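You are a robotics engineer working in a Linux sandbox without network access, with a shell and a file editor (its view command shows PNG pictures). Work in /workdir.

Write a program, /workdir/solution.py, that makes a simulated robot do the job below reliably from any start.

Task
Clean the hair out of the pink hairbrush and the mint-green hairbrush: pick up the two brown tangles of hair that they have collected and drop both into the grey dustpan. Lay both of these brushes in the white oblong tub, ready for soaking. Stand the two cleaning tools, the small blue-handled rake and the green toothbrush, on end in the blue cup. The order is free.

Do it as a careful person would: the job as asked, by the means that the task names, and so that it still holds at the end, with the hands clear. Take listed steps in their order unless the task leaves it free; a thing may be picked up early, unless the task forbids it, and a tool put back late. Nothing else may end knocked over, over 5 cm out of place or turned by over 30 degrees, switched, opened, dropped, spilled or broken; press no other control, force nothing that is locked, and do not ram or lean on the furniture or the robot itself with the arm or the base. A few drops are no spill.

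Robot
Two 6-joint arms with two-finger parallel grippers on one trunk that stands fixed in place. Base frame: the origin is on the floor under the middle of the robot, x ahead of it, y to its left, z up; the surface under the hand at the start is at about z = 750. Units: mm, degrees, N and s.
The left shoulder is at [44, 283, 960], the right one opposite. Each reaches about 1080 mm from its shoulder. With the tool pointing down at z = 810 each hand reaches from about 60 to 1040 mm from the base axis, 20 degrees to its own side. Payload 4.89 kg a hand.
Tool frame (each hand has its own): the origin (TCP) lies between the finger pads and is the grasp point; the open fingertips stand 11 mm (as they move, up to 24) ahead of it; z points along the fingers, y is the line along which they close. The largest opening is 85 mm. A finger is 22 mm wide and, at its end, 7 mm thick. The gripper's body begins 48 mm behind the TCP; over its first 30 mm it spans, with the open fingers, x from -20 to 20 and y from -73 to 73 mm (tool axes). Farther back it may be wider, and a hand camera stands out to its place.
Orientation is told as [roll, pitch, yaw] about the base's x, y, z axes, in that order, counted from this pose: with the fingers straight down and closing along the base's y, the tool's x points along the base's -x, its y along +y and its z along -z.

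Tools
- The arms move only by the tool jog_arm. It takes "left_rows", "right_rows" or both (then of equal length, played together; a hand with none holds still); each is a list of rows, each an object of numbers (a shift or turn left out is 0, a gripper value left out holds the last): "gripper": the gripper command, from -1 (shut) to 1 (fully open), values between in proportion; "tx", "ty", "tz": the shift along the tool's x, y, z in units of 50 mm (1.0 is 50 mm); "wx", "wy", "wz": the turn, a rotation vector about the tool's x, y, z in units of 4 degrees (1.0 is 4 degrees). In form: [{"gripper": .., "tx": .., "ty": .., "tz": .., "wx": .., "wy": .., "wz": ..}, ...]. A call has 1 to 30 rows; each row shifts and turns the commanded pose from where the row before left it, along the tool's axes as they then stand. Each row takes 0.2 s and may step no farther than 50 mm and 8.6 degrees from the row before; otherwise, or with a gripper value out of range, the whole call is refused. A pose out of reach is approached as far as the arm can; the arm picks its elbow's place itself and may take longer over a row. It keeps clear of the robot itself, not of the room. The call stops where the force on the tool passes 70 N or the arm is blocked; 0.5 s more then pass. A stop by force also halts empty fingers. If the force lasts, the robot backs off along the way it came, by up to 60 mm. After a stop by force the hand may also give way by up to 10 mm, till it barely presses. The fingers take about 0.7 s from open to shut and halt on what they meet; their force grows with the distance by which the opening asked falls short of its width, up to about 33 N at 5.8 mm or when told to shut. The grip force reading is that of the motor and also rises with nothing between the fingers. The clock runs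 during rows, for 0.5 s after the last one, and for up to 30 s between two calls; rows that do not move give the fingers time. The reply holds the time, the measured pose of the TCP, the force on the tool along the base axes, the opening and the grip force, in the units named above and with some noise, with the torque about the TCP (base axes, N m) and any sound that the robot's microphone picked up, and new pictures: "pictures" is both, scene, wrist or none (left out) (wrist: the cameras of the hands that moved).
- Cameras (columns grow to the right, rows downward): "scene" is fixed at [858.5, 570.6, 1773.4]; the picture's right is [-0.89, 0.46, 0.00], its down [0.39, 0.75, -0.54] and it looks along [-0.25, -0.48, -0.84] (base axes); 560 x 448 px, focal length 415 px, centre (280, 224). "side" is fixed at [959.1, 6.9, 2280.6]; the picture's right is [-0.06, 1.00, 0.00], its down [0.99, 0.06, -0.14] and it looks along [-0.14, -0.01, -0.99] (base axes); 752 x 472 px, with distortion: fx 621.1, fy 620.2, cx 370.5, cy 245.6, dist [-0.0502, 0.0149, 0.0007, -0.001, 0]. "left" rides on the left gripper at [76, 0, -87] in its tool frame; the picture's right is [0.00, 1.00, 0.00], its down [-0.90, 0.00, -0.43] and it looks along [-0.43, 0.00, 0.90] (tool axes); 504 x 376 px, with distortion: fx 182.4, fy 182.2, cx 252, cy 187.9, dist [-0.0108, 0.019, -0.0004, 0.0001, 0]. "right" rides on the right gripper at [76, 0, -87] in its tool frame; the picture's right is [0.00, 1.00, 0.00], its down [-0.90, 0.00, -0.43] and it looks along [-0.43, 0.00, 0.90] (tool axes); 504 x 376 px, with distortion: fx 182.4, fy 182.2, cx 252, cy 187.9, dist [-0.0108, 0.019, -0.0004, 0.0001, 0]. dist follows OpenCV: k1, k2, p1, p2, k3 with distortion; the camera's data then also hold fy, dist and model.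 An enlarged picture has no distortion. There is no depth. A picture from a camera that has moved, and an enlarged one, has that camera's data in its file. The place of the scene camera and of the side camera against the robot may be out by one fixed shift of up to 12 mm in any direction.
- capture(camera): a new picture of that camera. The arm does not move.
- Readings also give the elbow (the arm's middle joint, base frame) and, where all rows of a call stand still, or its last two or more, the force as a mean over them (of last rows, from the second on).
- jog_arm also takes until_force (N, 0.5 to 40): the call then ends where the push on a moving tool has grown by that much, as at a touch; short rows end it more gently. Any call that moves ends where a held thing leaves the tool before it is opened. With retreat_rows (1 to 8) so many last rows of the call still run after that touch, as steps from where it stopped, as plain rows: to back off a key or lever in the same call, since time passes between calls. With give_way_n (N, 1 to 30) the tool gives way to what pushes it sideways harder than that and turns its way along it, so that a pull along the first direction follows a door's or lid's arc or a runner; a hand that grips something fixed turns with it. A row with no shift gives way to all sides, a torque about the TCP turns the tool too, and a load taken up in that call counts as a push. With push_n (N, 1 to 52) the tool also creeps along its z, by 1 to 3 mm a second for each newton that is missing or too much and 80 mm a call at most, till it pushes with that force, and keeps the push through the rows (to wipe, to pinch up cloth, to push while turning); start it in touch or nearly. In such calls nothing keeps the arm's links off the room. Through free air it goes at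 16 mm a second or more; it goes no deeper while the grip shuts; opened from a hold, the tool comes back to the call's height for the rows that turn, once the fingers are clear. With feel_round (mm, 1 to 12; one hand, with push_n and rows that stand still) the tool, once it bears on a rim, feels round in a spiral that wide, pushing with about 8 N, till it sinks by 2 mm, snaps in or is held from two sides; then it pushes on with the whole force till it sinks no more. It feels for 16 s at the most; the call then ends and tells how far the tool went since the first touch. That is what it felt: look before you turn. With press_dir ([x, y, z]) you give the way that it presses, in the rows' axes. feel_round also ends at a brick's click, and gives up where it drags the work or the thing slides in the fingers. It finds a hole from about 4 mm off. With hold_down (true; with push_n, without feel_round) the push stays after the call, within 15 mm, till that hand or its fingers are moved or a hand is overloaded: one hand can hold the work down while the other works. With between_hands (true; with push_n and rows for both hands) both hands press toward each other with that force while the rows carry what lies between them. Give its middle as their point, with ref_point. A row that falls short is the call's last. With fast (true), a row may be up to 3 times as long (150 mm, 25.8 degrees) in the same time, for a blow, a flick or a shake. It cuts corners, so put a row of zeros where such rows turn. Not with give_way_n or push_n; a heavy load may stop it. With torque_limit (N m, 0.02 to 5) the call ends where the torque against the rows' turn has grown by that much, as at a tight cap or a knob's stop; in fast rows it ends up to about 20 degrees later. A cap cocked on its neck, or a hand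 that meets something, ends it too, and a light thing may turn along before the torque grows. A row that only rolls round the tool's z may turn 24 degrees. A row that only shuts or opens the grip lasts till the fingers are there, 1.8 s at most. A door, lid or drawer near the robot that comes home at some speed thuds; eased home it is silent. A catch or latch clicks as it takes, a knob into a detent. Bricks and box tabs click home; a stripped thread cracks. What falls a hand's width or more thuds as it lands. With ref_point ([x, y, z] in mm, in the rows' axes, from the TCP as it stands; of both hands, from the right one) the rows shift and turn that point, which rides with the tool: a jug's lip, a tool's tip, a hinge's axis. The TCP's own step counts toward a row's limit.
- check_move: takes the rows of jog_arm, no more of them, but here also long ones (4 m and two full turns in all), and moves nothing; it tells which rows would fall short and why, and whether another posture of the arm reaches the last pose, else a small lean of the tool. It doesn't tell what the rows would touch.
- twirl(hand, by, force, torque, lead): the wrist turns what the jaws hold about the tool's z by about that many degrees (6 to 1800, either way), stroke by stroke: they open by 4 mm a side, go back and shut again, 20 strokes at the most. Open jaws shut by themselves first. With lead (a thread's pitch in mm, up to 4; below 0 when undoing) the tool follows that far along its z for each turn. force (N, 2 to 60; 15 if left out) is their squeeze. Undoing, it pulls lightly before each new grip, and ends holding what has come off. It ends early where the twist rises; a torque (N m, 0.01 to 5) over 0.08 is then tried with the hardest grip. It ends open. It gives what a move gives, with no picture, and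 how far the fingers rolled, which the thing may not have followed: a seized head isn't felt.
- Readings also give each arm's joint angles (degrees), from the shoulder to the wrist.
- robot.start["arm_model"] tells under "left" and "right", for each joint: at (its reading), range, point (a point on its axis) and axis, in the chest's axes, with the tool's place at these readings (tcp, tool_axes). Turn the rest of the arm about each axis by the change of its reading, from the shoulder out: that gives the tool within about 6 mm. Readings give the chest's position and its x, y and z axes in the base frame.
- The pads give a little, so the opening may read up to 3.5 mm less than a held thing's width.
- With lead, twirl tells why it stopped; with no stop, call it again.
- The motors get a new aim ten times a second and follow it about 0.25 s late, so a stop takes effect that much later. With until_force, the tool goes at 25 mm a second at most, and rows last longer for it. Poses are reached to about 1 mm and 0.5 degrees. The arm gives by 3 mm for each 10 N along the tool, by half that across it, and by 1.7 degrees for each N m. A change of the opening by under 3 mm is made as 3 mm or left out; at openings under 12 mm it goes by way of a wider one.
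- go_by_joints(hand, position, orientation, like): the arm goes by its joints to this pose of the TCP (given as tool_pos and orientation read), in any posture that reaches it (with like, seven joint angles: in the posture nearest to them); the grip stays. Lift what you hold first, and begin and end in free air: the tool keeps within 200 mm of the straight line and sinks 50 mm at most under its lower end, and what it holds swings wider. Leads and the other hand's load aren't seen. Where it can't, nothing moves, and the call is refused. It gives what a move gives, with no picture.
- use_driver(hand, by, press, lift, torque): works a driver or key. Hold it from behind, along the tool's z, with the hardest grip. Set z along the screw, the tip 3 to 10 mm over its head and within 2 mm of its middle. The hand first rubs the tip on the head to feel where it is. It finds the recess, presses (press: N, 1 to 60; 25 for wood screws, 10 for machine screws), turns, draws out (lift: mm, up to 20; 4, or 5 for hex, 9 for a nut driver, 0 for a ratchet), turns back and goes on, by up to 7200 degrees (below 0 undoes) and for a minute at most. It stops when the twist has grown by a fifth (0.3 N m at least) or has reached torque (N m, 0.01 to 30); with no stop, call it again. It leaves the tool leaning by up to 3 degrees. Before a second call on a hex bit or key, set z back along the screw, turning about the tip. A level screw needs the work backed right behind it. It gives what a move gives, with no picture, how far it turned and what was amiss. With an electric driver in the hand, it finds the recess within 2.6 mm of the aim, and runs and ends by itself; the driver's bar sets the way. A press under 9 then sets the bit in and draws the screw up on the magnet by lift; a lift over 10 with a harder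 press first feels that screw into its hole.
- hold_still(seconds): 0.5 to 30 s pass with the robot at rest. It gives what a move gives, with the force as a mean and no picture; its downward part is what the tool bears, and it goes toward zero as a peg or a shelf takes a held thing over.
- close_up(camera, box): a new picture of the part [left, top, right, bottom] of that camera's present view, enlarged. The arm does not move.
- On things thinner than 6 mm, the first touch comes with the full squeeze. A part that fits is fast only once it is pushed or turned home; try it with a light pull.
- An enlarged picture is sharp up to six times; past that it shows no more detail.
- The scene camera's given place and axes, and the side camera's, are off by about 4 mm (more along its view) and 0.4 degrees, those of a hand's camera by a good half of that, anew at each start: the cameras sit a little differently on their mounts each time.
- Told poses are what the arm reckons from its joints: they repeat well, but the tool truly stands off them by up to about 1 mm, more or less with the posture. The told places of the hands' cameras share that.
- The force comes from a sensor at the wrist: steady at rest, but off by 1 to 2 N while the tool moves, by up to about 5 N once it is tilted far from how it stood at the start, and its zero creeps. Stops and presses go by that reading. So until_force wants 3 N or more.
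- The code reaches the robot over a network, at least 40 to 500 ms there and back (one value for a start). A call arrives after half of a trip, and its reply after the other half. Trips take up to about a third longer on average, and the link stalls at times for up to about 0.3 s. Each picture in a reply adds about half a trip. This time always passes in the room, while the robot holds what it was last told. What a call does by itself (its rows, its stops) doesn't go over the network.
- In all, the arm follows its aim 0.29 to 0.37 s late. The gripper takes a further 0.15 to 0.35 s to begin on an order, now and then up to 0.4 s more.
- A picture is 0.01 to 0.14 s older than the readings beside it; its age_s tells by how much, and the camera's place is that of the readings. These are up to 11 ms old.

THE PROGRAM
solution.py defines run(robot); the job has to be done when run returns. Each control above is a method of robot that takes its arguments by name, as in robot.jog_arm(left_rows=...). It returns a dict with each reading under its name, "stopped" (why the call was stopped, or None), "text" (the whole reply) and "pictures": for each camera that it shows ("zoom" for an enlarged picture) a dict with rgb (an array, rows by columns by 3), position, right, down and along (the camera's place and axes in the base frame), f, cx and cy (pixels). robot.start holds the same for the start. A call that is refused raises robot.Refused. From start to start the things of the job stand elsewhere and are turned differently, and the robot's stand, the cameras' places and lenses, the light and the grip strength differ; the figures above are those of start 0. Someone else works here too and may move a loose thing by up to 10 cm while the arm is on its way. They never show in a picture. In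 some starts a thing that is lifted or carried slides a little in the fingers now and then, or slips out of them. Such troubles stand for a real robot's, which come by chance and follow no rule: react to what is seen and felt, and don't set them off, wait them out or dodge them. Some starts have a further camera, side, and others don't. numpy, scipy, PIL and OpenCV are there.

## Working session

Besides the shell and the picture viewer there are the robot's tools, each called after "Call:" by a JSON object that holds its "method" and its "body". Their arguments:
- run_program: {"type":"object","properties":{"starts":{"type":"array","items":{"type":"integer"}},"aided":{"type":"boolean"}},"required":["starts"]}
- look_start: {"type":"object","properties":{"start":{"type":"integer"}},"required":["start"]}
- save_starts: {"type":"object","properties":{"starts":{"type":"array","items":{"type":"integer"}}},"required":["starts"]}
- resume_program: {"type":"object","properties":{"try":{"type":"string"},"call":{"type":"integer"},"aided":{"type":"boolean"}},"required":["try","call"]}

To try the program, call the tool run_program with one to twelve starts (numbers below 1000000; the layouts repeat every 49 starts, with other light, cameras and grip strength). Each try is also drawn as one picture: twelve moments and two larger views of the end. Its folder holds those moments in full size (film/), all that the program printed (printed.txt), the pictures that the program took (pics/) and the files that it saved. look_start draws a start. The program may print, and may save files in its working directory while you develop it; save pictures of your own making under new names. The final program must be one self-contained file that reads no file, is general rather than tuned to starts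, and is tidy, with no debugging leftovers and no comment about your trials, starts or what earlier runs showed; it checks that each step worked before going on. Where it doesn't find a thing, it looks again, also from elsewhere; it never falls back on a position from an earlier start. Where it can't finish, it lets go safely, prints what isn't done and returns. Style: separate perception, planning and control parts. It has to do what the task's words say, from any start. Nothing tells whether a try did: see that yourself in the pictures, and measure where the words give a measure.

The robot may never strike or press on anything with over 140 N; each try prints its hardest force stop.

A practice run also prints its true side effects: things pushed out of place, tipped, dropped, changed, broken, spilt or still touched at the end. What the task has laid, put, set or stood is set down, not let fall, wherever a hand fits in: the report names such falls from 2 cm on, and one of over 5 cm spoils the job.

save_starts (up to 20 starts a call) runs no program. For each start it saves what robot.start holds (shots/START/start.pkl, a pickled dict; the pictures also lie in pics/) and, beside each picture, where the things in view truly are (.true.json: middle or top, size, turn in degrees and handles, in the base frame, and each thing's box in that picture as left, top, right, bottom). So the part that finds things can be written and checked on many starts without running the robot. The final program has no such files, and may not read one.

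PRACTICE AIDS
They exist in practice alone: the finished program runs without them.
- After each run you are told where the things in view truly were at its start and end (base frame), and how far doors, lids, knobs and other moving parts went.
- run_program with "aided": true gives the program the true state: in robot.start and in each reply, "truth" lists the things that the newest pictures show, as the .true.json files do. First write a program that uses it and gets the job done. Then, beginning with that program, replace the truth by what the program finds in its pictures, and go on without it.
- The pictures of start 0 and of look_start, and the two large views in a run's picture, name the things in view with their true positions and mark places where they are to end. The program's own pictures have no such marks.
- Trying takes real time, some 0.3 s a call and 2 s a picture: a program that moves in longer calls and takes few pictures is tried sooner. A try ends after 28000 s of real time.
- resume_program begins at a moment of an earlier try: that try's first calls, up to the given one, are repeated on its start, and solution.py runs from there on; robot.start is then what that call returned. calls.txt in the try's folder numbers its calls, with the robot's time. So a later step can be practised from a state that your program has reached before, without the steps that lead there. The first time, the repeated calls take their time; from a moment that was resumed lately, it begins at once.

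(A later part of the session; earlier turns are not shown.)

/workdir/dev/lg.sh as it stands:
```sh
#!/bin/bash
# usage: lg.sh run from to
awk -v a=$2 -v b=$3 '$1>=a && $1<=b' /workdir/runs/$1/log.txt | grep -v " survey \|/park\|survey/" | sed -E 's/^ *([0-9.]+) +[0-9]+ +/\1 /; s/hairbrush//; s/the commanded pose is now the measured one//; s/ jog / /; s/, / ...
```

Call:
{"method": "run_program", "body": {"starts": [152,167,175,157,147,149,151,153,154,156,158,159], "aided": true}}

```text
start 152: the program ran to its end; ended at 2478 s after 820 calls; force stops 0; side effects: none; picture: runs/023_start152/film.png
truly, at the start (base frame, mm): round hair tangle middle [851.0, -209.0, 781.0]; dustpan middle [370.0, -288.0, 782.0], turned -62.0 degrees; long hair tangle middle [787.0, 4.0, 794.0]; pink hairbrush middle [848.0, -301.0, 764.0], turned 87.0 degrees; soaking tub top [540.0, 295.0, 753.0], turned -95.0 degrees; mint hairbrush middle [784.0, 35.0, 764.0], turned -73.0 degrees; brush-cleaning rake middle [319.0, -14.0, 757.0], turned -16.0 degrees; plastic cup middle [649.0, -323.0, 800.0], turned -9.0 degrees; old toothbrush middle [276.0, 212.0, 758.0], turned 8.0 degrees; soaking tub middle [540.0, 295.0, 787.0], turned -95.0 degrees
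truly, at the end (base frame, mm): round hair tangle middle [350.0, -353.0, 759.0]; dustpan middle [370.0, -288.0, 782.0], turned -62.0 degrees; long hair tangle middle [438.0, -295.0, 759.0]; pink hairbrush middle [627.0, -58.0, 764.0], turned 80.0 degrees; soaking tub top [541.0, 295.0, 753.0], turned -95.0 degrees; mint hairbrush middle [508.0, 297.0, 768.0], turned 85.0 degrees; brush-cleaning rake middle [696.0, -379.0, 812.0], turned 169.0 degrees; plastic cup middle [684.0, -376.0, 800.0], turned -8.0 degrees; old toothbrush middle [691.0, -396.0, 841.0], turned -40.0 degrees; sponge middle [550.0, 650.0, 766.0]
truly, parts that move: centre table drawer slides from 0 (shut) to 344 (open) mm: 0 at the start, 0 to 0 on the way, 0 at the end; top right table drawer slides from 0 (shut) to 344 (open) mm: 0 at the start, 0 to 0 on the way, 0 at the end; top left table drawer slides from 0 (shut) to 344 (open) mm: 0 at the start, 0 to 0 on the way, 0 at the end
mint hairbrush: it is not in the fingers
pink hairbrush: it doesn't get to its place
pink hairbrush: it doesn't get to its place
pink hairbrush: it doesn't get to its place
pink hairbrush: it doesn't get to its place
pink hairbrush: it doesn't get to its place
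pink hairbrush: it doesn't get to its place
pink hairbrush: it doesn't get to its place
Not done: pink hairbrush

start 167: the program ran to its end; ended at 1559 s after 835 calls; force stops 0; side effects: dustpan was pushed out of place; dustpan was dropped, not set down; picture: runs/023_start167/film.png
truly, at the start (base frame, mm): round hair tangle middle [828.0, -121.0, 781.0]; dustpan middle [413.0, -176.0, 782.0], turned -92.0 degrees; long hair tangle middle [589.0, -115.0, 794.0]; pink hairbrush middle [839.0, -213.0, 764.0], turned 96.0 degrees; soaking tub top [639.0, 321.0, 753.0], turned 105.0 degrees; mint hairbrush middle [586.0, -146.0, 764.0], turned 94.0 degrees; brush-cleaning rake middle [430.0, 279.0, 757.0], turned 176.0 degrees; plastic cup middle [707.0, -398.0, 800.0], turned 140.0 degrees; old toothbrush middle [308.0, 313.0, 758.0], turned 75.0 degrees; soaking tub middle [639.0, 321.0, 787.0], turned 105.0 degrees
truly, at the end (base frame, mm): round hair tangle middle [891.0, 518.0, 765.0]; dustpan middle [817.0, 436.0, 818.0], turned 102.0 degrees; long hair tangle middle [912.0, 446.0, 763.0]; pink hairbrush middle [621.0, 344.0, 789.0], turned 81.0 degrees; soaking tub top [638.0, 321.0, 753.0], turned 105.0 degrees; mint hairbrush middle [637.0, 332.0, 765.0], turned -55.0 degrees; brush-cleaning rake middle [716.0, -406.0, 812.0], turned 138.0 degrees; plastic cup middle [707.0, -398.0, 800.0], turned 140.0 degrees; old toothbrush middle [727.0, -392.0, 841.0], turned -12.0 degrees; sponge middle [550.0, 650.0, 766.0]
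truly, parts that move: spray bottle trigger turns from 0 (shut) to 20 (open) degrees: -0 at the start, -0 to -0 on the way, -0 at the end; hair dryer switch slides from 0 (shut) to 24 (open) mm: -0 at the start, -0 to -0 on the way, -0 at the end
hair tangle: the fingers met more than hair
mint hairbrush: it is not in the fingers
mint hairbrush: it is not in the fingers
hair tangle: the hand was stopped short
hair tangle: the hand was stopped short
hair tangle: the hand was stopped short
hair tangle: the dustpan was not found
hair tangle: the hand was stopped short
hair tangle: the hand was stopped short
pink hairbrush: it doesn't get to its place
pink hairbrush: it doesn't get to its place
pink hairbrush: it is not in the fingers
Not done: hair tangle

start 175: the program ran to its end; ended at 455 s after 202 calls; force stops 0; side effects: none; picture: runs/023_start175/film.png
truly, at the start (base frame, mm): round hair tangle middle [829.0, -234.0, 781.0]; dustpan middle [430.0, -62.0, 782.0], turned -90.0 degrees; long hair tangle middle [887.0, 19.0, 794.0]; pink hairbrush middle [888.0, -305.0, 764.0], turned 129.0 degrees; soaking tub top [579.0, 349.0, 753.0], turned 16.0 degrees; mint hairbrush middle [899.0, -10.0, 764.0], turned 123.0 degrees; brush-cleaning rake middle [333.0, 287.0, 757.0], turned -52.0 degrees; plastic cup middle [571.0, -331.0, 800.0], turned -98.0 degrees; old toothbrush middle [330.0, 145.0, 758.0], turned 0.0 degrees; soaking tub middle [579.0, 349.0, 787.0], turned 16.0 degrees
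truly, at the end (base frame, mm): round hair tangle middle [489.0, -114.0, 759.0]; dustpan middle [430.0, -62.0, 782.0], turned -90.0 degrees; long hair tangle middle [385.0, -88.0, 759.0]; pink hairbrush middle [588.0, 333.0, 768.0], turned -161.0 degrees; soaking tub top [579.0, 349.0, 753.0], turned 16.0 degrees; mint hairbrush middle [571.0, 384.0, 768.0], turned 16.0 degrees; brush-cleaning rake middle [580.0, -341.0, 812.0], turned 133.0 degrees; plastic cup middle [571.0, -331.0, 800.0], turned -98.0 degrees; old toothbrush middle [580.0, -335.0, 846.0], turned -38.0 degrees
truly, parts that move: top right table drawer slides from 0 (shut) to 344 (open) mm: 0 at the start, 0 to 0 on the way, 0 at the end; middle right table drawer slides from 0 (shut) to 344 (open) mm: 0 at the start, 0 to 0 on the way, 0 at the end; centre table drawer slides from 0 (shut) to 344 (open) mm: 0 at the start, 0 to 0 on the way, 0 at the end; top left table drawer slides from 0 (shut) to 344 (open) mm: 0 at the start, 0 to 0 on the way, 0 at the end
rake: no free path
The job is done.

start 157: the program ran to its end; ended at 486 s after 224 calls; force stops 0; side effects: none; picture: runs/023_start157/film.png
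truly, at the start (base frame, mm): round hair tangle middle [694.0, -296.0, 781.0]; dustpan middle [450.0, -90.0, 782.0], turned -173.0 degrees; long hair tangle middle [983.0, -160.0, 794.0]; pink hairbrush middle [602.0, -306.0, 764.0], turned 5.0 degrees; soaking tub top [681.0, 232.0, 753.0], turned -112.0 degrees; mint hairbrush middle [985.0, -129.0, 764.0], turned -82.0 degrees; brush-cleaning rake middle [410.0, 348.0, 757.0], turned -180.0 degrees; plastic cup middle [811.0, -352.0, 800.0], turned 164.0 degrees; old toothbrush middle [412.0, 204.0, 758.0], turned 128.0 degrees; soaking tub middle [681.0, 232.0, 787.0], turned -112.0 degrees
truly, at the end (base frame, mm): round hair tangle middle [415.0, -141.0, 759.0]; dustpan middle [450.0, -90.0, 782.0], turned -173.0 degrees; long hair tangle middle [408.0, -52.0, 759.0]; pink hairbrush middle [651.0, 246.0, 768.0], turned 69.0 degrees; soaking tub top [681.0, 232.0, 753.0], turned -112.0 degrees; mint hairbrush middle [714.0, 221.0, 768.0], turned -111.0 degrees; brush-cleaning rake middle [820.0, -358.0, 812.0], turned 143.0 degrees; plastic cup middle [811.0, -352.0, 800.0], turned 164.0 degrees; old toothbrush middle [829.0, -343.0, 841.0], turned -4.0 degrees
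truly, parts that move: centre table drawer slides from 0 (shut) to 344 (open) mm: 0 at the start, 0 to 0 on the way, 0 at the end
toothbrush: no free path
toothbrush: it is not in the fingers
The job is done.

start 147: the program ran to its end; ended at 2391 s after 825 calls; force stops 0; side effects: none; picture: runs/023_start147/film.png
truly, at the start (base frame, mm): round hair tangle middle [908.0, -377.0, 781.0]; dustpan middle [547.0, -15.0, 782.0], turned -3.0 degrees; long hair tangle middle [875.0, -38.0, 794.0]; pink hairbrush middle [820.0, -348.0, 764.0], turned -19.0 degrees; soaking tub top [832.0, 279.0, 753.0], turned -45.0 degrees; mint hairbrush middle [852.0, -16.0, 764.0], turned -33.0 degrees; brush-cleaning rake middle [485.0, 385.0, 757.0], turned 32.0 degrees; plastic cup middle [1047.0, -305.0, 800.0], turned 63.0 degrees; old toothbrush middle [516.0, 304.0, 758.0], turned -171.0 degrees
truly, at the end (base frame, mm): round hair tangle middle [588.0, -56.0, 759.0]; dustpan middle [547.0, -15.0, 782.0], turned -3.0 degrees; long hair tangle middle [588.0, 15.0, 759.0]; pink hairbrush middle [546.0, -307.0, 764.0], turned -20.0 degrees; soaking tub top [832.0, 279.0, 753.0], turned -45.0 degrees; mint hairbrush middle [857.0, 306.0, 768.0], turned -47.0 degrees; brush-cleaning rake middle [1060.0, -305.0, 812.0], turned -180.0 degrees; plastic cup middle [1047.0, -305.0, 800.0], turned 63.0 degrees; old toothbrush middle [1055.0, -304.0, 845.0], turned 5.0 degrees
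truly, parts that move: top right table drawer slides from 0 (shut) to 344 (open) mm: 0 at the start, 0 to 0 on the way, 0 at the end; centre table drawer slides from 0 (shut) to 344 (open) mm: 0 at the start, 0 to 0 on the way, 0 at the end; middle right table drawer slides from 0 (shut) to 344 (open) mm: 0 at the start, 0 to 0 on the way, 0 at the end
pink hairbrush: it doesn't get to its place
pink hairbrush: it doesn't get to its place
pink hairbrush: it doesn't get to its place
pink hairbrush: it doesn't get to its place
pink hairbrush: it doesn't get to its place
pink hairbrush: it doesn't get to its place
pink hairbrush: it doesn't get to its place
Not done: pink hairbrush

start 149: the program ran to its end; ended at 387 s after 188 calls; force stops 0; side effects: none; picture: runs/023_start149/film.png
truly, at the start (base frame, mm): round hair tangle middle [860.0, -234.0, 781.0]; dustpan middle [418.0, -332.0, 782.0], turned 1.0 degrees; long hair tangle middle [808.0, -55.0, 794.0]; pink hairbrush middle [770.0, -256.0, 764.0], turned 12.0 degrees; soaking tub top [480.0, -43.0, 753.0], turned -29.0 degrees; mint hairbrush middle [834.0, -73.0, 764.0], turned 156.0 degrees; brush-cleaning rake middle [505.0, 271.0, 757.0], turned -96.0 degrees; plastic cup middle [774.0, -378.0, 800.0], turned -80.0 degrees; old toothbrush middle [348.0, 204.0, 758.0], turned 34.0 degrees; soaking tub middle [480.0, -43.0, 787.0], turned -29.0 degrees
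truly, at the end (base frame, mm): round hair tangle middle [476.0, -403.0, 759.0]; dustpan middle [416.0, -335.0, 782.0], turned 2.0 degrees; long hair tangle middle [524.0, -300.0, 760.0]; pink hairbrush middle [498.0, -10.0, 768.0], turned -29.0 degrees; soaking tub top [480.0, -43.0, 753.0], turned -29.0 degrees; mint hairbrush middle [465.0, -74.0, 768.0], turned -30.0 degrees; brush-cleaning rake middle [784.0, -381.0, 811.0], turned 170.0 degrees; plastic cup middle [774.0, -378.0, 800.0], turned -80.0 degrees; old toothbrush middle [782.0, -379.0, 844.0], turned -12.0 degrees
truly, parts that move: top right table drawer slides from 0 (shut) to 344 (open) mm: 0 at the start, 0 to 0 on the way, 0 at the end; middle right table drawer slides from 0 (shut) to 344 (open) mm: 0 at the start, 0 to 0 on the way, 0 at the end; centre table drawer slides from 0 (shut) to 344 (open) mm: 0 at the start, 0 to 0 on the way, 0 at the end; top left table drawer slides from 0 (shut) to 344 (open) mm: 0 at the start, 0 to 0 on the way, 0 at the end
rake: it is not in the fingers
The job is done.

start 151: the program ran to its end; ended at 615 s after 273 calls; force stops 0; side effects: none; picture: runs/023_start151/film.png
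truly, at the start (base frame, mm): round hair tangle middle [663.0, -370.0, 781.0]; dustpan middle [380.0, -12.0, 782.0], turned -90.0 degrees; long hair tangle middle [774.0, 67.0, 794.0]; pink hairbrush middle [696.0, -284.0, 764.0], turned -112.0 degrees; soaking tub top [691.0, 301.0, 753.0], turned -180.0 degrees; mint hairbrush middle [772.0, 35.0, 764.0], turned 97.0 degrees; brush-cleaning rake middle [293.0, 280.0, 757.0], turned 10.0 degrees; plastic cup middle [497.0, -251.0, 800.0], turned 128.0 degrees; old toothbrush middle [302.0, 209.0, 758.0], turned -174.0 degrees; soaking tub middle [691.0, 301.0, 787.0], turned -180.0 degrees
truly, at the end (base frame, mm): round hair tangle middle [433.0, -50.0, 762.0]; dustpan middle [380.0, -12.0, 782.0], turned -90.0 degrees; long hair tangle middle [337.0, -41.0, 759.0]; pink hairbrush middle [691.0, 337.0, 768.0], turned -1.0 degrees; soaking tub top [691.0, 301.0, 753.0], turned -180.0 degrees; mint hairbrush middle [690.0, 268.0, 768.0], turned 1.0 degrees; brush-cleaning rake middle [504.0, -261.0, 812.0], turned 129.0 degrees; plastic cup middle [497.0, -251.0, 800.0], turned 128.0 degrees; old toothbrush middle [416.0, 12.0, 785.0], turned -177.0 degrees; sponge middle [550.0, 750.0, 766.0]
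truly, parts that move: top right table drawer slides from 0 (shut) to 344 (open) mm: 0 at the start, 0 to 0 on the way, 0 at the end; middle right table drawer slides from 0 (shut) to 344 (open) mm: 0 at the start, 0 to 0 on the way, 0 at the end; centre table drawer slides from 0 (shut) to 344 (open) mm: 0 at the start, 0 to 0 on the way, 0 at the end
toothbrush: it is not in the fingers
toothbrush: there is no way to take it
toothbrush: there is no way to take it
toothbrush: there is no way to take it
toothbrush: there is no way to take it
toothbrush: there is no way to take it
toothbrush: there is no way to take it
Not done: toothbrush

start 153: the program ran to its end; ended at 444 s after 207 calls; force stops 0; side effects: none; picture: runs/023_start153/film.png
truly, at the start (base frame, mm): round hair tangle middle [777.0, -176.0, 781.0]; dustpan middle [529.0, -1.0, 782.0], turned 82.0 degrees; long hair tangle middle [977.0, 203.0, 794.0]; pink hairbrush middle [848.0, -117.0, 764.0], turned -141.0 degrees; soaking tub top [704.0, 422.0, 753.0], turned -1.0 degrees; mint hairbrush middle [981.0, 235.0, 764.0], turned -87.0 degrees; brush-cleaning rake middle [610.0, 273.0, 757.0], turned 17.0 degrees; plastic cup middle [876.0, -262.0, 800.0], turned -171.0 degrees; old toothbrush middle [472.0, 358.0, 758.0], turned -161.0 degrees; soaking tub middle [704.0, 422.0, 787.0], turned -1.0 degrees
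truly, at the end (base frame, mm): round hair tangle middle [592.0, 47.0, 759.0]; dustpan middle [529.0, -1.0, 782.0], turned 82.0 degrees; long hair tangle middle [476.0, 50.0, 759.0]; pink hairbrush middle [704.0, 459.0, 768.0], turned 1.0 degrees; soaking tub top [704.0, 422.0, 753.0], turned -1.0 degrees; mint hairbrush middle [706.0, 395.0, 765.0], turned 0.0 degrees; brush-cleaning rake middle [886.0, -263.0, 811.0], turned -180.0 degrees; plastic cup middle [876.0, -262.0, 800.0], turned -170.0 degrees; old toothbrush middle [884.0, -261.0, 844.0], turned 8.0 degrees
truly, parts that move: top right table drawer slides from 0 (shut) to 344 (open) mm: 0 at the start, 0 to 0 on the way, 0 at the end; centre table drawer slides from 0 (shut) to 344 (open) mm: 0 at the start, 0 to 0 on the way, 0 at the end
mint hairbrush: it is not in the fingers
The job is done.

start 154: the program ran to its end; ended at 433 s after 211 calls; force stops 0; side effects: none; picture: runs/023_start154/film.png
truly, at the start (base frame, mm): round hair tangle middle [850.0, -355.0, 781.0]; dustpan middle [558.0, -43.0, 782.0], turned 9.0 degrees; long hair tangle middle [928.0, 16.0, 794.0]; pink hairbrush middle [863.0, -263.0, 764.0], turned -99.0 degrees; soaking tub top [859.0, 463.0, 753.0], turned -40.0 degrees; mint hairbrush middle [908.0, 40.0, 764.0], turned -40.0 degrees; brush-cleaning rake middle [634.0, 371.0, 757.0], turned 69.0 degrees; plastic cup middle [1062.0, -299.0, 800.0], turned -62.0 degrees; old toothbrush middle [701.0, 223.0, 758.0], turned 161.0 degrees
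truly, at the end (base frame, mm): round hair tangle middle [608.0, -73.0, 759.0]; dustpan middle [558.0, -43.0, 782.0], turned 9.0 degrees; long hair tangle middle [597.0, -2.0, 759.0]; pink hairbrush middle [877.0, 487.0, 768.0], turned -43.0 degrees; soaking tub top [859.0, 463.0, 753.0], turned -40.0 degrees; mint hairbrush middle [842.0, 446.0, 768.0], turned -39.0 degrees; brush-cleaning rake middle [1076.0, -299.0, 813.0], turned 178.0 degrees; plastic cup middle [1062.0, -299.0, 800.0], turned -62.0 degrees; old toothbrush middle [1072.0, -302.0, 846.0], turned 0.0 degrees
truly, parts that move: top right table drawer slides from 0 (shut) to 344 (open) mm: 0 at the start, 0 to 0 on the way, 0 at the end; centre table drawer slides from 0 (shut) to 344 (open) mm: 0 at the start, 0 to 0 on the way, 0 at the end; hair dryer switch slides from 0 (shut) to 24 (open) mm: -0 at the start, -0 to -0 on the way, -0 at the end
toothbrush: it is not in the fingers
The job is done.

start 156: the program ran to its end; ended at 549 s after 260 calls; force stops 0; side effects: none; picture: runs/023_start156/film.png
truly, at the start (base frame, mm): round hair tangle middle [919.0, -112.0, 781.0]; dustpan middle [580.0, -12.0, 782.0], turned -90.0 degrees; long hair tangle middle [1044.0, 138.0, 794.0]; pink hairbrush middle [840.0, -161.0, 764.0], turned 30.0 degrees; soaking tub top [755.0, 318.0, 753.0], turned -1.0 degrees; mint hairbrush middle [1023.0, 115.0, 764.0], turned 60.0 degrees; brush-cleaning rake middle [521.0, 318.0, 757.0], turned -92.0 degrees; plastic cup middle [824.0, -313.0, 800.0], turned 161.0 degrees; old toothbrush middle [444.0, 267.0, 758.0], turned -90.0 degrees; soaking tub middle [755.0, 318.0, 787.0], turned -1.0 degrees
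truly, at the end (base frame, mm): round hair tangle middle [522.0, -57.0, 759.0]; dustpan middle [580.0, -12.0, 782.0], turned -90.0 degrees; long hair tangle middle [616.0, -42.0, 759.0]; pink hairbrush middle [756.0, 351.0, 768.0], turned -1.0 degrees; soaking tub top [755.0, 318.0, 753.0], turned -1.0 degrees; mint hairbrush middle [755.0, 280.0, 768.0], turned -1.0 degrees; brush-cleaning rake middle [836.0, -316.0, 812.0], turned 176.0 degrees; plastic cup middle [824.0, -314.0, 800.0], turned 160.0 degrees; old toothbrush middle [833.0, -313.0, 845.0], turned -2.0 degrees
truly, parts that move: top right table drawer slides from 0 (shut) to 344 (open) mm: 0 at the start, 0 to 0 on the way, 0 at the end; centre table drawer slides from 0 (shut) to 344 (open) mm: 0 at the start, 0 to 0 on the way, 0 at the end
hair tangle: there is no way to pinch it
hair tangle: it stayed behind
rake: it is not in the fingers
The job is done.

start 158: the program ran to its end; ended at 448 s after 179 calls; force stops 0; side effects: none; picture: runs/023_start158/film.png
truly, at the start (base frame, mm): round hair tangle middle [959.0, -140.0, 781.0]; dustpan middle [419.0, -228.0, 782.0], turned 71.0 degrees; long hair tangle middle [824.0, -42.0, 794.0]; pink hairbrush middle [868.0, -157.0, 764.0], turned 10.0 degrees; soaking tub top [693.0, 170.0, 753.0], turned -66.0 degrees; mint hairbrush middle [792.0, -37.0, 764.0], turned 1.0 degrees; brush-cleaning rake middle [453.0, 350.0, 757.0], turned -140.0 degrees; plastic cup middle [787.0, -332.0, 800.0], turned -149.0 degrees; old toothbrush middle [330.0, 145.0, 758.0], turned 0.0 degrees; soaking tub middle [693.0, 170.0, 787.0], turned -66.0 degrees
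truly, at the end (base frame, mm): round hair tangle middle [466.0, -206.0, 761.0]; dustpan middle [419.0, -228.0, 782.0], turned 71.0 degrees; long hair tangle middle [387.0, -167.0, 758.0]; pink hairbrush middle [663.0, 161.0, 768.0], turned -64.0 degrees; soaking tub top [694.0, 170.0, 753.0], turned -66.0 degrees; mint hairbrush middle [728.0, 186.0, 768.0], turned -67.0 degrees; brush-cleaning rake middle [798.0, -339.0, 812.0], turned 141.0 degrees; plastic cup middle [787.0, -332.0, 800.0], turned -149.0 degrees; old toothbrush middle [806.0, -325.0, 841.0], turned -5.0 degrees
truly, parts that move: top right table drawer slides from 0 (shut) to 344 (open) mm: 0 at the start, 0 to 0 on the way, 0 at the end; middle right table drawer slides from 0 (shut) to 344 (open) mm: 0 at the start, 0 to 0 on the way, 0 at the end; centre table drawer slides from 0 (shut) to 344 (open) mm: 0 at the start, 0 to 0 on the way, 0 at the end; top left table drawer slides from 0 (shut) to 344 (open) mm: 0 at the start, 0 to 0 on the way, 0 at the end
pink hairbrush: it is not in the fingers
The job is done.

start 159: the program ran to its end; ended at 442 s after 206 calls; force stops 0; side effects: none; picture: runs/023_start159/film.png
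truly, at the start (base frame, mm): round hair tangle middle [679.0, -143.0, 781.0]; dustpan middle [480.0, -12.0, 782.0], turned -90.0 degrees; long hair tangle middle [886.0, 47.0, 794.0]; pink hairbrush middle [769.0, -163.0, 764.0], turned 167.0 degrees; soaking tub top [801.0, 389.0, 753.0], turned 9.0 degrees; mint hairbrush middle [910.0, 26.0, 764.0], turned 151.0 degrees; brush-cleaning rake middle [399.0, 309.0, 757.0], turned 110.0 degrees; plastic cup middle [589.0, -302.0, 800.0], turned -160.0 degrees; old toothbrush middle [325.0, 54.0, 758.0], turned -85.0 degrees
truly, at the end (base frame, mm): round hair tangle middle [431.0, -56.0, 759.0]; dustpan middle [480.0, -12.0, 782.0], turned -90.0 degrees; long hair tangle middle [530.0, -47.0, 759.0]; pink hairbrush middle [806.0, 352.0, 768.0], turned 9.0 degrees; soaking tub top [802.0, 387.0, 753.0], turned 10.0 degrees; mint hairbrush middle [795.0, 419.0, 765.0], turned 7.0 degrees; brush-cleaning rake middle [597.0, -310.0, 812.0], turned 133.0 degrees; plastic cup middle [589.0, -302.0, 800.0], turned -160.0 degrees; old toothbrush middle [594.0, -308.0, 844.0], turned -42.0 degrees
truly, parts that move: top right table drawer slides from 0 (shut) to 344 (open) mm: 0 at the start, 0 to 0 on the way, 0 at the end; middle right table drawer slides from 0 (shut) to 344 (open) mm: 0 at the start, 0 to 0 on the way, 0 at the end; centre table drawer slides from 0 (shut) to 344 (open) mm: 0 at the start, 0 to 0 on the way, 0 at the end; hair dryer switch slides from 0 (shut) to 24 (open) mm: -0 at the start, -0 to -0 on the way, -0 at the end; spray bottle trigger turns from 0 (shut) to 20 (open) degrees: -0 at the start, -0 to -0 on the way, -0 at the end
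mint hairbrush: it is not in the fingers
The job is done.
```

```bash
cd /workdir; grep -n -E "PRINT|SABO|TRUTH dustpan" runs/023_start167/log.txt | cut -c1-150 | head -30; dev/lg.sh 023_start167 0 260 160 | grep -v close_up | head -120
```

```text
65: 104.1  475 PRINT hair tangle: the fingers met more than hair
127: 188.1  694 PRINT mint hairbrush: it is not in the fingers
170: 264.6  892       TRUTH dustpan ([684.0, 368.0, 914.0], 105.0, 22)
178: 267.8  908       TRUTH dustpan ([676.0, 350.0, 1024.0], 102.0, 22)
183: 271.2  925 PRINT mint hairbrush: it is not in the fingers
187: 274.7  934       TRUTH dustpan ([805.0, 446.0, 819.0], 105.0, 18)
279: 388.9 1187 PRINT hair tangle: the hand was stopped short
372: 516.3 1459 PRINT hair tangle: the hand was stopped short
442: 601.7 1648       TRUTH dustpan ([811.0, 441.0, 818.0], 104.0, 18)
445: 603.3 1652 PRINT hair tangle: the hand was stopped short
511: 697.9 1831 PRINT hair tangle: the dustpan was not found
569: 774.6 1983       TRUTH dustpan ([814.0, 439.0, 818.0], 103.0, 18)
572: 776.1 1986 PRINT hair tangle: the hand was stopped short
620: 833.3 2146 PRINT hair tangle: the hand was stopped short
625: 837.5 2157       TRUTH dustpan ([817.0, 436.0, 818.0], 102.0, 18)
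758:1008.5 2590 PRINT pink hairbrush: it doesn't get to its place
903:1195.5 3095 PRINT pink hairbrush: it doesn't get to its place
965:1289.0 3331 SABOTAGE
968:1292.6 3339 PRINT pink hairbrush: it is not in the fingers
1173:1559.2 3945 PRINT Not done: hair tangle
0.0 camera {'left': [3.4 1.6 -1.7] 'right': [0.2 -1.7 2.9]}
8.6 locate tub [641. 320. 750.] 106 score 1.07 err -1.3 -1.7 0.6
8.6 locate dustpan [ 415. -174.  750.] -92 score 1.02 err -2.2 1.5 0.2
8.6 locate cup [ 707. -397.  750.] -4 score 1.02 err 0.3 1.0 -0.0
8.6 locate mint  [ 588. -147.  750.] 94 score 0.79 err -1.2 -1.8 -0.1
8.6 locate pink  [ 841. -213.  750.] 94 score 0.97 err 0.2 -2.5 -1.7
8.6 locate rake [431. 278. 750.] 176 score 0.84 err -1.4 0.6 -0.2
8.6 locate toothbrush [309. 312. 750.] -104 score 0.94 err 0.8 1.5 0.5
8.6 tangles [([828 -123 780] 'pink ') ([590 -117 794] 'mint hairbrush')] true [[828 -121 781] [589 -115 794]]
27.7 #10 r 9 press_on [602.1 -287.7 876.9] [40 0 8] w 85.2 F [0.0 -1.2 -0.6] 
30.5 #11 capture right press_on shot 4
30.5 locate mint  [ 588. -147.  750.] 94 score 0.74 err -1.2 -1.5 0.3
30.5 #12 r 5 press_on/hover [596.9 -250.2 800.8] [40 0 7] w 0.0 F [0.0 -1.0 -0.8] 
33.1 #13 capture right press_on shot 5
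33.1 #14 r 5 press_on/feel [595.4 -237.2 784.9] [40 0 7] w 0.0 F [-0.2 -1.2 -0.7] 
35.7 #15 r 3 press_on [595.7 -237.3 784.1] [40 0 7] w 0.0 F [-2.3 -1.1 8.0] 
37.1 #16 l 18 pinch [588.4 -111.8 904.2] [0 5 94] w 85.2 F [-0.1 0.1 0.0] 
41.7 #17 capture left pinch shot 6
41.7 #18 l 3 pinch/hover [590.9 -112.1 846.9] [0 5 94] w 54.4 F [0.5 0.2 0.1] 
43.5 #19 capture left pinch shot 7
43.5 #20 l 9 pinch/feel [590.5 -113.6 806.1] [0 5 94] w 54.4 F [-0.1 0.3 0.0] 
46.4 #21 l 1 pinch [590.2 -113.5 806.3] [0 5 94] w 0.9 F [-0.7 0.3 0.1] 
48.2 #22 l 7 pinch/withdraw [590.6 -109.1 901.4] [0 5 94] w 0.9 F [0.0 0.5 -0.4] 
50.4 #23 capture left pinch shot 8
50.4 TRUTH long hair tangle ([590.0 -107.0 888.0] None None)
50.4 #24 r 8 stop_holding [600.8 -286.5 875.0] [40 0 7] w 0.0 F [-0.2 -1.0 -1.2] 
56.1 #26 l 18 drop_in_dustpan [458.9 -220.2 937.4] [0 0 -45] w 0.9 F [0.5 0.4 -0.5] 
60.5 #27 capture left drop_in_dustpan shot 9
60.5 TRUTH long hair tangle ([462.0 -223.0 924.0] None None)
60.5 locate dustpan [ 413. -176.  750.] -91 score 0.97 err -0.4 -0.2 0.6
60.5 #28 l 4 drop_in_dustpan/hover [456.4 -222.1 867.3] [0 0 -45] w 0.9 F [0.2 0.4 0.5] 
63.2 #29 capture left drop_in_dustpan shot 10
63.2 TRUTH long hair tangle ([460.0 -224.0 854.0] None None)
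63.2 #30 l 15 drop_in_dustpan/feel [456.0 -221.9 796.5] [0 0 -45] w 0.9 F [-0.1 0.1 0.2] 
67.9 #31 l 1 drop_in_dustpan [456.0 -221.9 796.5] [0 0 -45] w 54.4 F [0.0 0.0 0.1] 
69.7 #32 l 10 drop_in_dustpan/withdraw [457.0 -222.5 937.9] [0 0 -45] w 54.4 F [0.0 0.5 -0.6] 
72.5 #33 capture left drop_in_dustpan shot 11
72.5 TRUTH long hair tangle ([459.0 -212.0 759.0] None None)
72.5 tangles [([460 -213 760] 'dustpan')] true [[828 -121 781] [459 -212 759]]
78.1 #35 r 14 press_on [846.3 -322.5 889.7] [20 0 -5] w 85.2 F [-0.1 -0.6 -0.4] 
82.6 #36 capture right press_on shot 12
82.6 locate pink  [ 842. -213.  750.] 94 score 0.95 err 0.1 -3.4 -2.5
82.6 #37 r 5 press_on/hover [846.0 -300.1 807.5] [20 0 -5] w 0.0 F [0.0 -0.4 0.1] 
86.9 #38 capture right press_on shot 13
86.9 #39 r 5 press_on/feel [847.6 -293.9 787.0] [20 0 -5] w 0.0 F [0.1 -0.8 0.3] 
89.7 #40 r 3 press_on [847.6 -293.9 786.9] [20 0 -5] w 0.0 F [-2.2 -0.7 7.7] 
91.1 #41 l 20 pinch [830.5 -99.6 893.7] [0 20 94] w 85.2 F [-0.6 0.5 -0.3] 
96.0 #42 capture left pinch shot 14
96.0 #43 l 3 pinch/hover [830.3 -113.9 840.1] [0 20 94] w 54.4 F [-0.6 0.3 0.2] 
97.8 #44 capture left pinch shot 15
97.8 #45 l 9 pinch/feel [830.2 -112.8 799.5] [0 20 94] w 54.4 F [-0.3 0.2 0.1] 
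100.7 #46 l 1 pinch [830.0 -112.8 800.5] [0 20 94] w 16.3 F [0.9 0.4 2.4] 
102.5 #47 l 1 pinch [830.0 -112.6 799.7] [0 20 94] w 54.1 F [0.1 0.1 0.2] 
104.1 PRINT hair tangle: the fingers met more than hair
104.1 #48 l 7 let_go_safely/withdraw [830.2 -101.4 893.6] [0 20 94] w 54.1 F [-0.4 0.4 -0.5] 
106.3 #49 r 8 let_go_safely/stop_holding [844.5 -321.2 886.2] [20 0 -5] w 0.0 F [-0.2 -0.4 -1.1] 
111.3 TRUTH round hair tangle ([819.0 -89.0 755.0] None None)
121.9 locate tub [641. 321. 750.] 105 score 1.06 err -1.0 -2.0 0.4
121.9 locate dustpan [ 415. -174.  750.] -92 score 1.02 err -2.0 1.8 0.4
121.9 locate cup [ 707. -397.  750.] -3 score 1.02 err 0.3 1.4 0.0
121.9 locate mint  [ 589. -147.  750.] 93 score 0.82 err -0.0 -2.6 -0.6
121.9 locate pink  [ 841. -213.  750.] 95 score 1.00 err 0.5 -2.4 -1.4
121.9 locate rake [431. 278. 750.] 176 score 0.84 err -1.2 0.9 -0.2
121.9 locate toothbrush [309. 312. 750.] -105 score 0.95 err 0.9 1.7 0.5
121.9 tangles [([462 -212 760] 'dustpan') ([821 -89 756] None)] true [[819 -89 755] [459 -212 759]]
140.0 tangles [([820 -90 756] None)] true [[819 -89 755] [459 -212 759]]
140.0 #68 r 13 pinch [819.9 -89.8 869.6] [0 0 -75] w 84.8 F [0.2 -0.3 0.2] 
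144.2 #69 capture right pinch shot 26
144.2 #70 r 3 pinch/hover [821.9 -89.3 815.2] [0 0 -75] w 54.1 F [-0.1 0.3 -0.2] 
145.9 #71 capture right pinch shot 27
145.9 #72 r 9 pinch/feel [820.3 -89.4 774.4] [0 0 -75] w 54.1 F [0.3 0.1 0.1] 
148.8 #73 r 1 pinch [820.4 -89.6 774.2] [0 0 -75] w 0.9 F [0.3 -0.1 0.3] 
151.0 #74 r 7 pinch/withdraw [821.1 -89.6 870.6] [0 0 -75] w 0.9 F [0.4 -0.2 -0.3] 
153.2 #75 capture right pinch shot 28
153.2 TRUTH round hair tangle ([821.0 -87.0 857.0] None None)
153.2 #76 r 12 drop_in_dustpan [368.2 -215.7 936.8] [0 0 15] w 0.9 F [0.5 -0.1 -0.3] 
156.8 #77 capture right drop_in_dustpan shot 29
156.8 TRUTH round hair tangle ([367.0 -216.0 923.0] None None)
156.8 locate dustpan [ 414. -175.  750.] -92 score 1.11 err -0.9 0.7 0.0
156.8 #78 r 4 drop_in_dustpan/hover [367.5 -218.3 867.3] [0 0 15] w 0.9 F [0.2 0.3 0.2] 
159.7 #79 capture right drop_in_dustpan shot 30
159.7 TRUTH round hair tangle ([366.0 -219.0 854.0] None None)
159.7 #80 r 15 drop_in_dustpan/feel [367.2 -218.6 797.5] [0 0 15] w 0.9 F [0.2 0.3 0.7] 
164.4 #81 r 1 drop_in_dustpan [367.2 -218.6 797.5] [0 0 15] w 54.4 F [0.4 0.2 0.6] 
165.9 #82 r 10 drop_in_dustpan/withdraw [367.6 -218.7 937.4] [0 0 15] w 54.4 F [0.3 -0.2 -0.5] 
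168.7 #83 capture right drop_in_dustpan shot 31
168.7 TRUTH round hair tangle ([370.0 -216.0 759.0] None None)
168.7 tangles [([370 -214 760] 'dustpan')] true [[370 -216 759] [459 -212 759]]
173.2 #85 l 20 pick_up [599.7 -167.5 878.6] [5 -10 93] w 84.8 F [-0.3 0.2 0.1] 
178.1 #86 capture left pick_up shot 32
178.1 locate mint  [ 587. -145.  750.] 94 score 0.82 err 2.0 -1.4 -0.3
178.1 #87 l 5 pick_up/hover [596.9 -157.4 806.1] [10 -10 92] w 44.0 F [-0.3 0.3 0.1] 
180.7 #88 capture left pick_up shot 33
180.7 #89 l 6 pick_up/feel [592.5 -156.9 781.1] [10 -10 92] w 43.5 F [0.2 0.1 0.7] 
184.3 #90 l 1 pick_up [592.1 -157.9 780.9] [10 -10 92] w 0.0 F [-0.1 0.1 0.0] stopped in row 1 (left hand): the held thing left the tool; 
185.7 #91 l 8 pick_up/withdraw [605.9 -165.8 884.1] [10 -10 92] w 0.0 F [-0.2 0.3 -0.5] 
188.1 PRINT mint : it is not in the fingers
188.1 #92 l 1 let_go_safely/withdraw [606.9 -165.8 884.6] [10 -10 92] w 0.0 F [-0.1 0.3 -0.3] 
192.6 TRUTH mint  ([552.0 -148.0 764.0] 90.0 0)
200.4 locate tub [640. 321. 750.] 106 score 1.09 err -0.7 -1.4 0.6
200.4 locate dustpan [ 414. -174.  750.] -92 score 0.96 err -2.3 1.3 0.4
200.4 locate cup [ 708. -397.  750.] -3 score 1.03 err 0.8 0.7 -0.0
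200.4 locate mint  [ 556. -147.  750.] 92 score 0.74 err 0.8 -4.5 1.6
200.4 locate pink  [ 842. -213.  750.] 95 score 1.03 err 1.0 -2.7 -1.3
200.4 locate rake [430. 278. 750.] 176 score 0.89 err -0.3 0.5 -0.2
200.4 locate toothbrush [309. 312. 750.] -105 score 0.92 err 0.4 0.8 0.5
200.4 tangles [([371 -213 760] 'dustpan') ([462 -211 760] 'dustpan')] true [[370 -216 759] [459 -212 759]]
221.4 locate mint  [ 556. -148.  750.] 90 score 0.79 err -0.3 -4.2 -0.4
221.4 propped mint  [ 556. -148.  751.] 90 pitch 1 score 0.79 err -0.4 -3.9 -0.3
238.9 #112 l 20 pick_up [541.9 -223.6 888.1] [-10 0 90] w 84.8 F [0.0 0.4 -0.2] 
244.6 #113 capture left pick_up shot 44
244.6 locate mint  [ 556. -146.  750.] 89 score 0.87 err 1.6 -3.7 -0.6
244.6 #114 l 5 pick_up/hover [550.7 -221.1 802.8] [-5 0 90] w 55.9 F [-0.2 0.2 0.2] 
247.6 #115 capture left pick_up shot 45
247.6 #116 l 6 pick_up/feel [552.0 -221.4 777.8] [-5 0 89] w 55.9 F [0.3 -0.1 0.1] 
251.3 #117 l 1 pick_up [551.6 -221.9 779.0] [-5 0 89] w 36.7 F [-0.3 0.2 3.0] 
257.1 #118 l 7 pick_up/withdraw [545.8 -220.8 880.0] [-6 0 89] w 36.7 F [0.4 0.1 -3.6] 
259.3 #119 l 22 put_down [547.2 374.3 960.1] [-21 0 -74] w 36.7 F [-0.4 -0.5 -2.9] 
```

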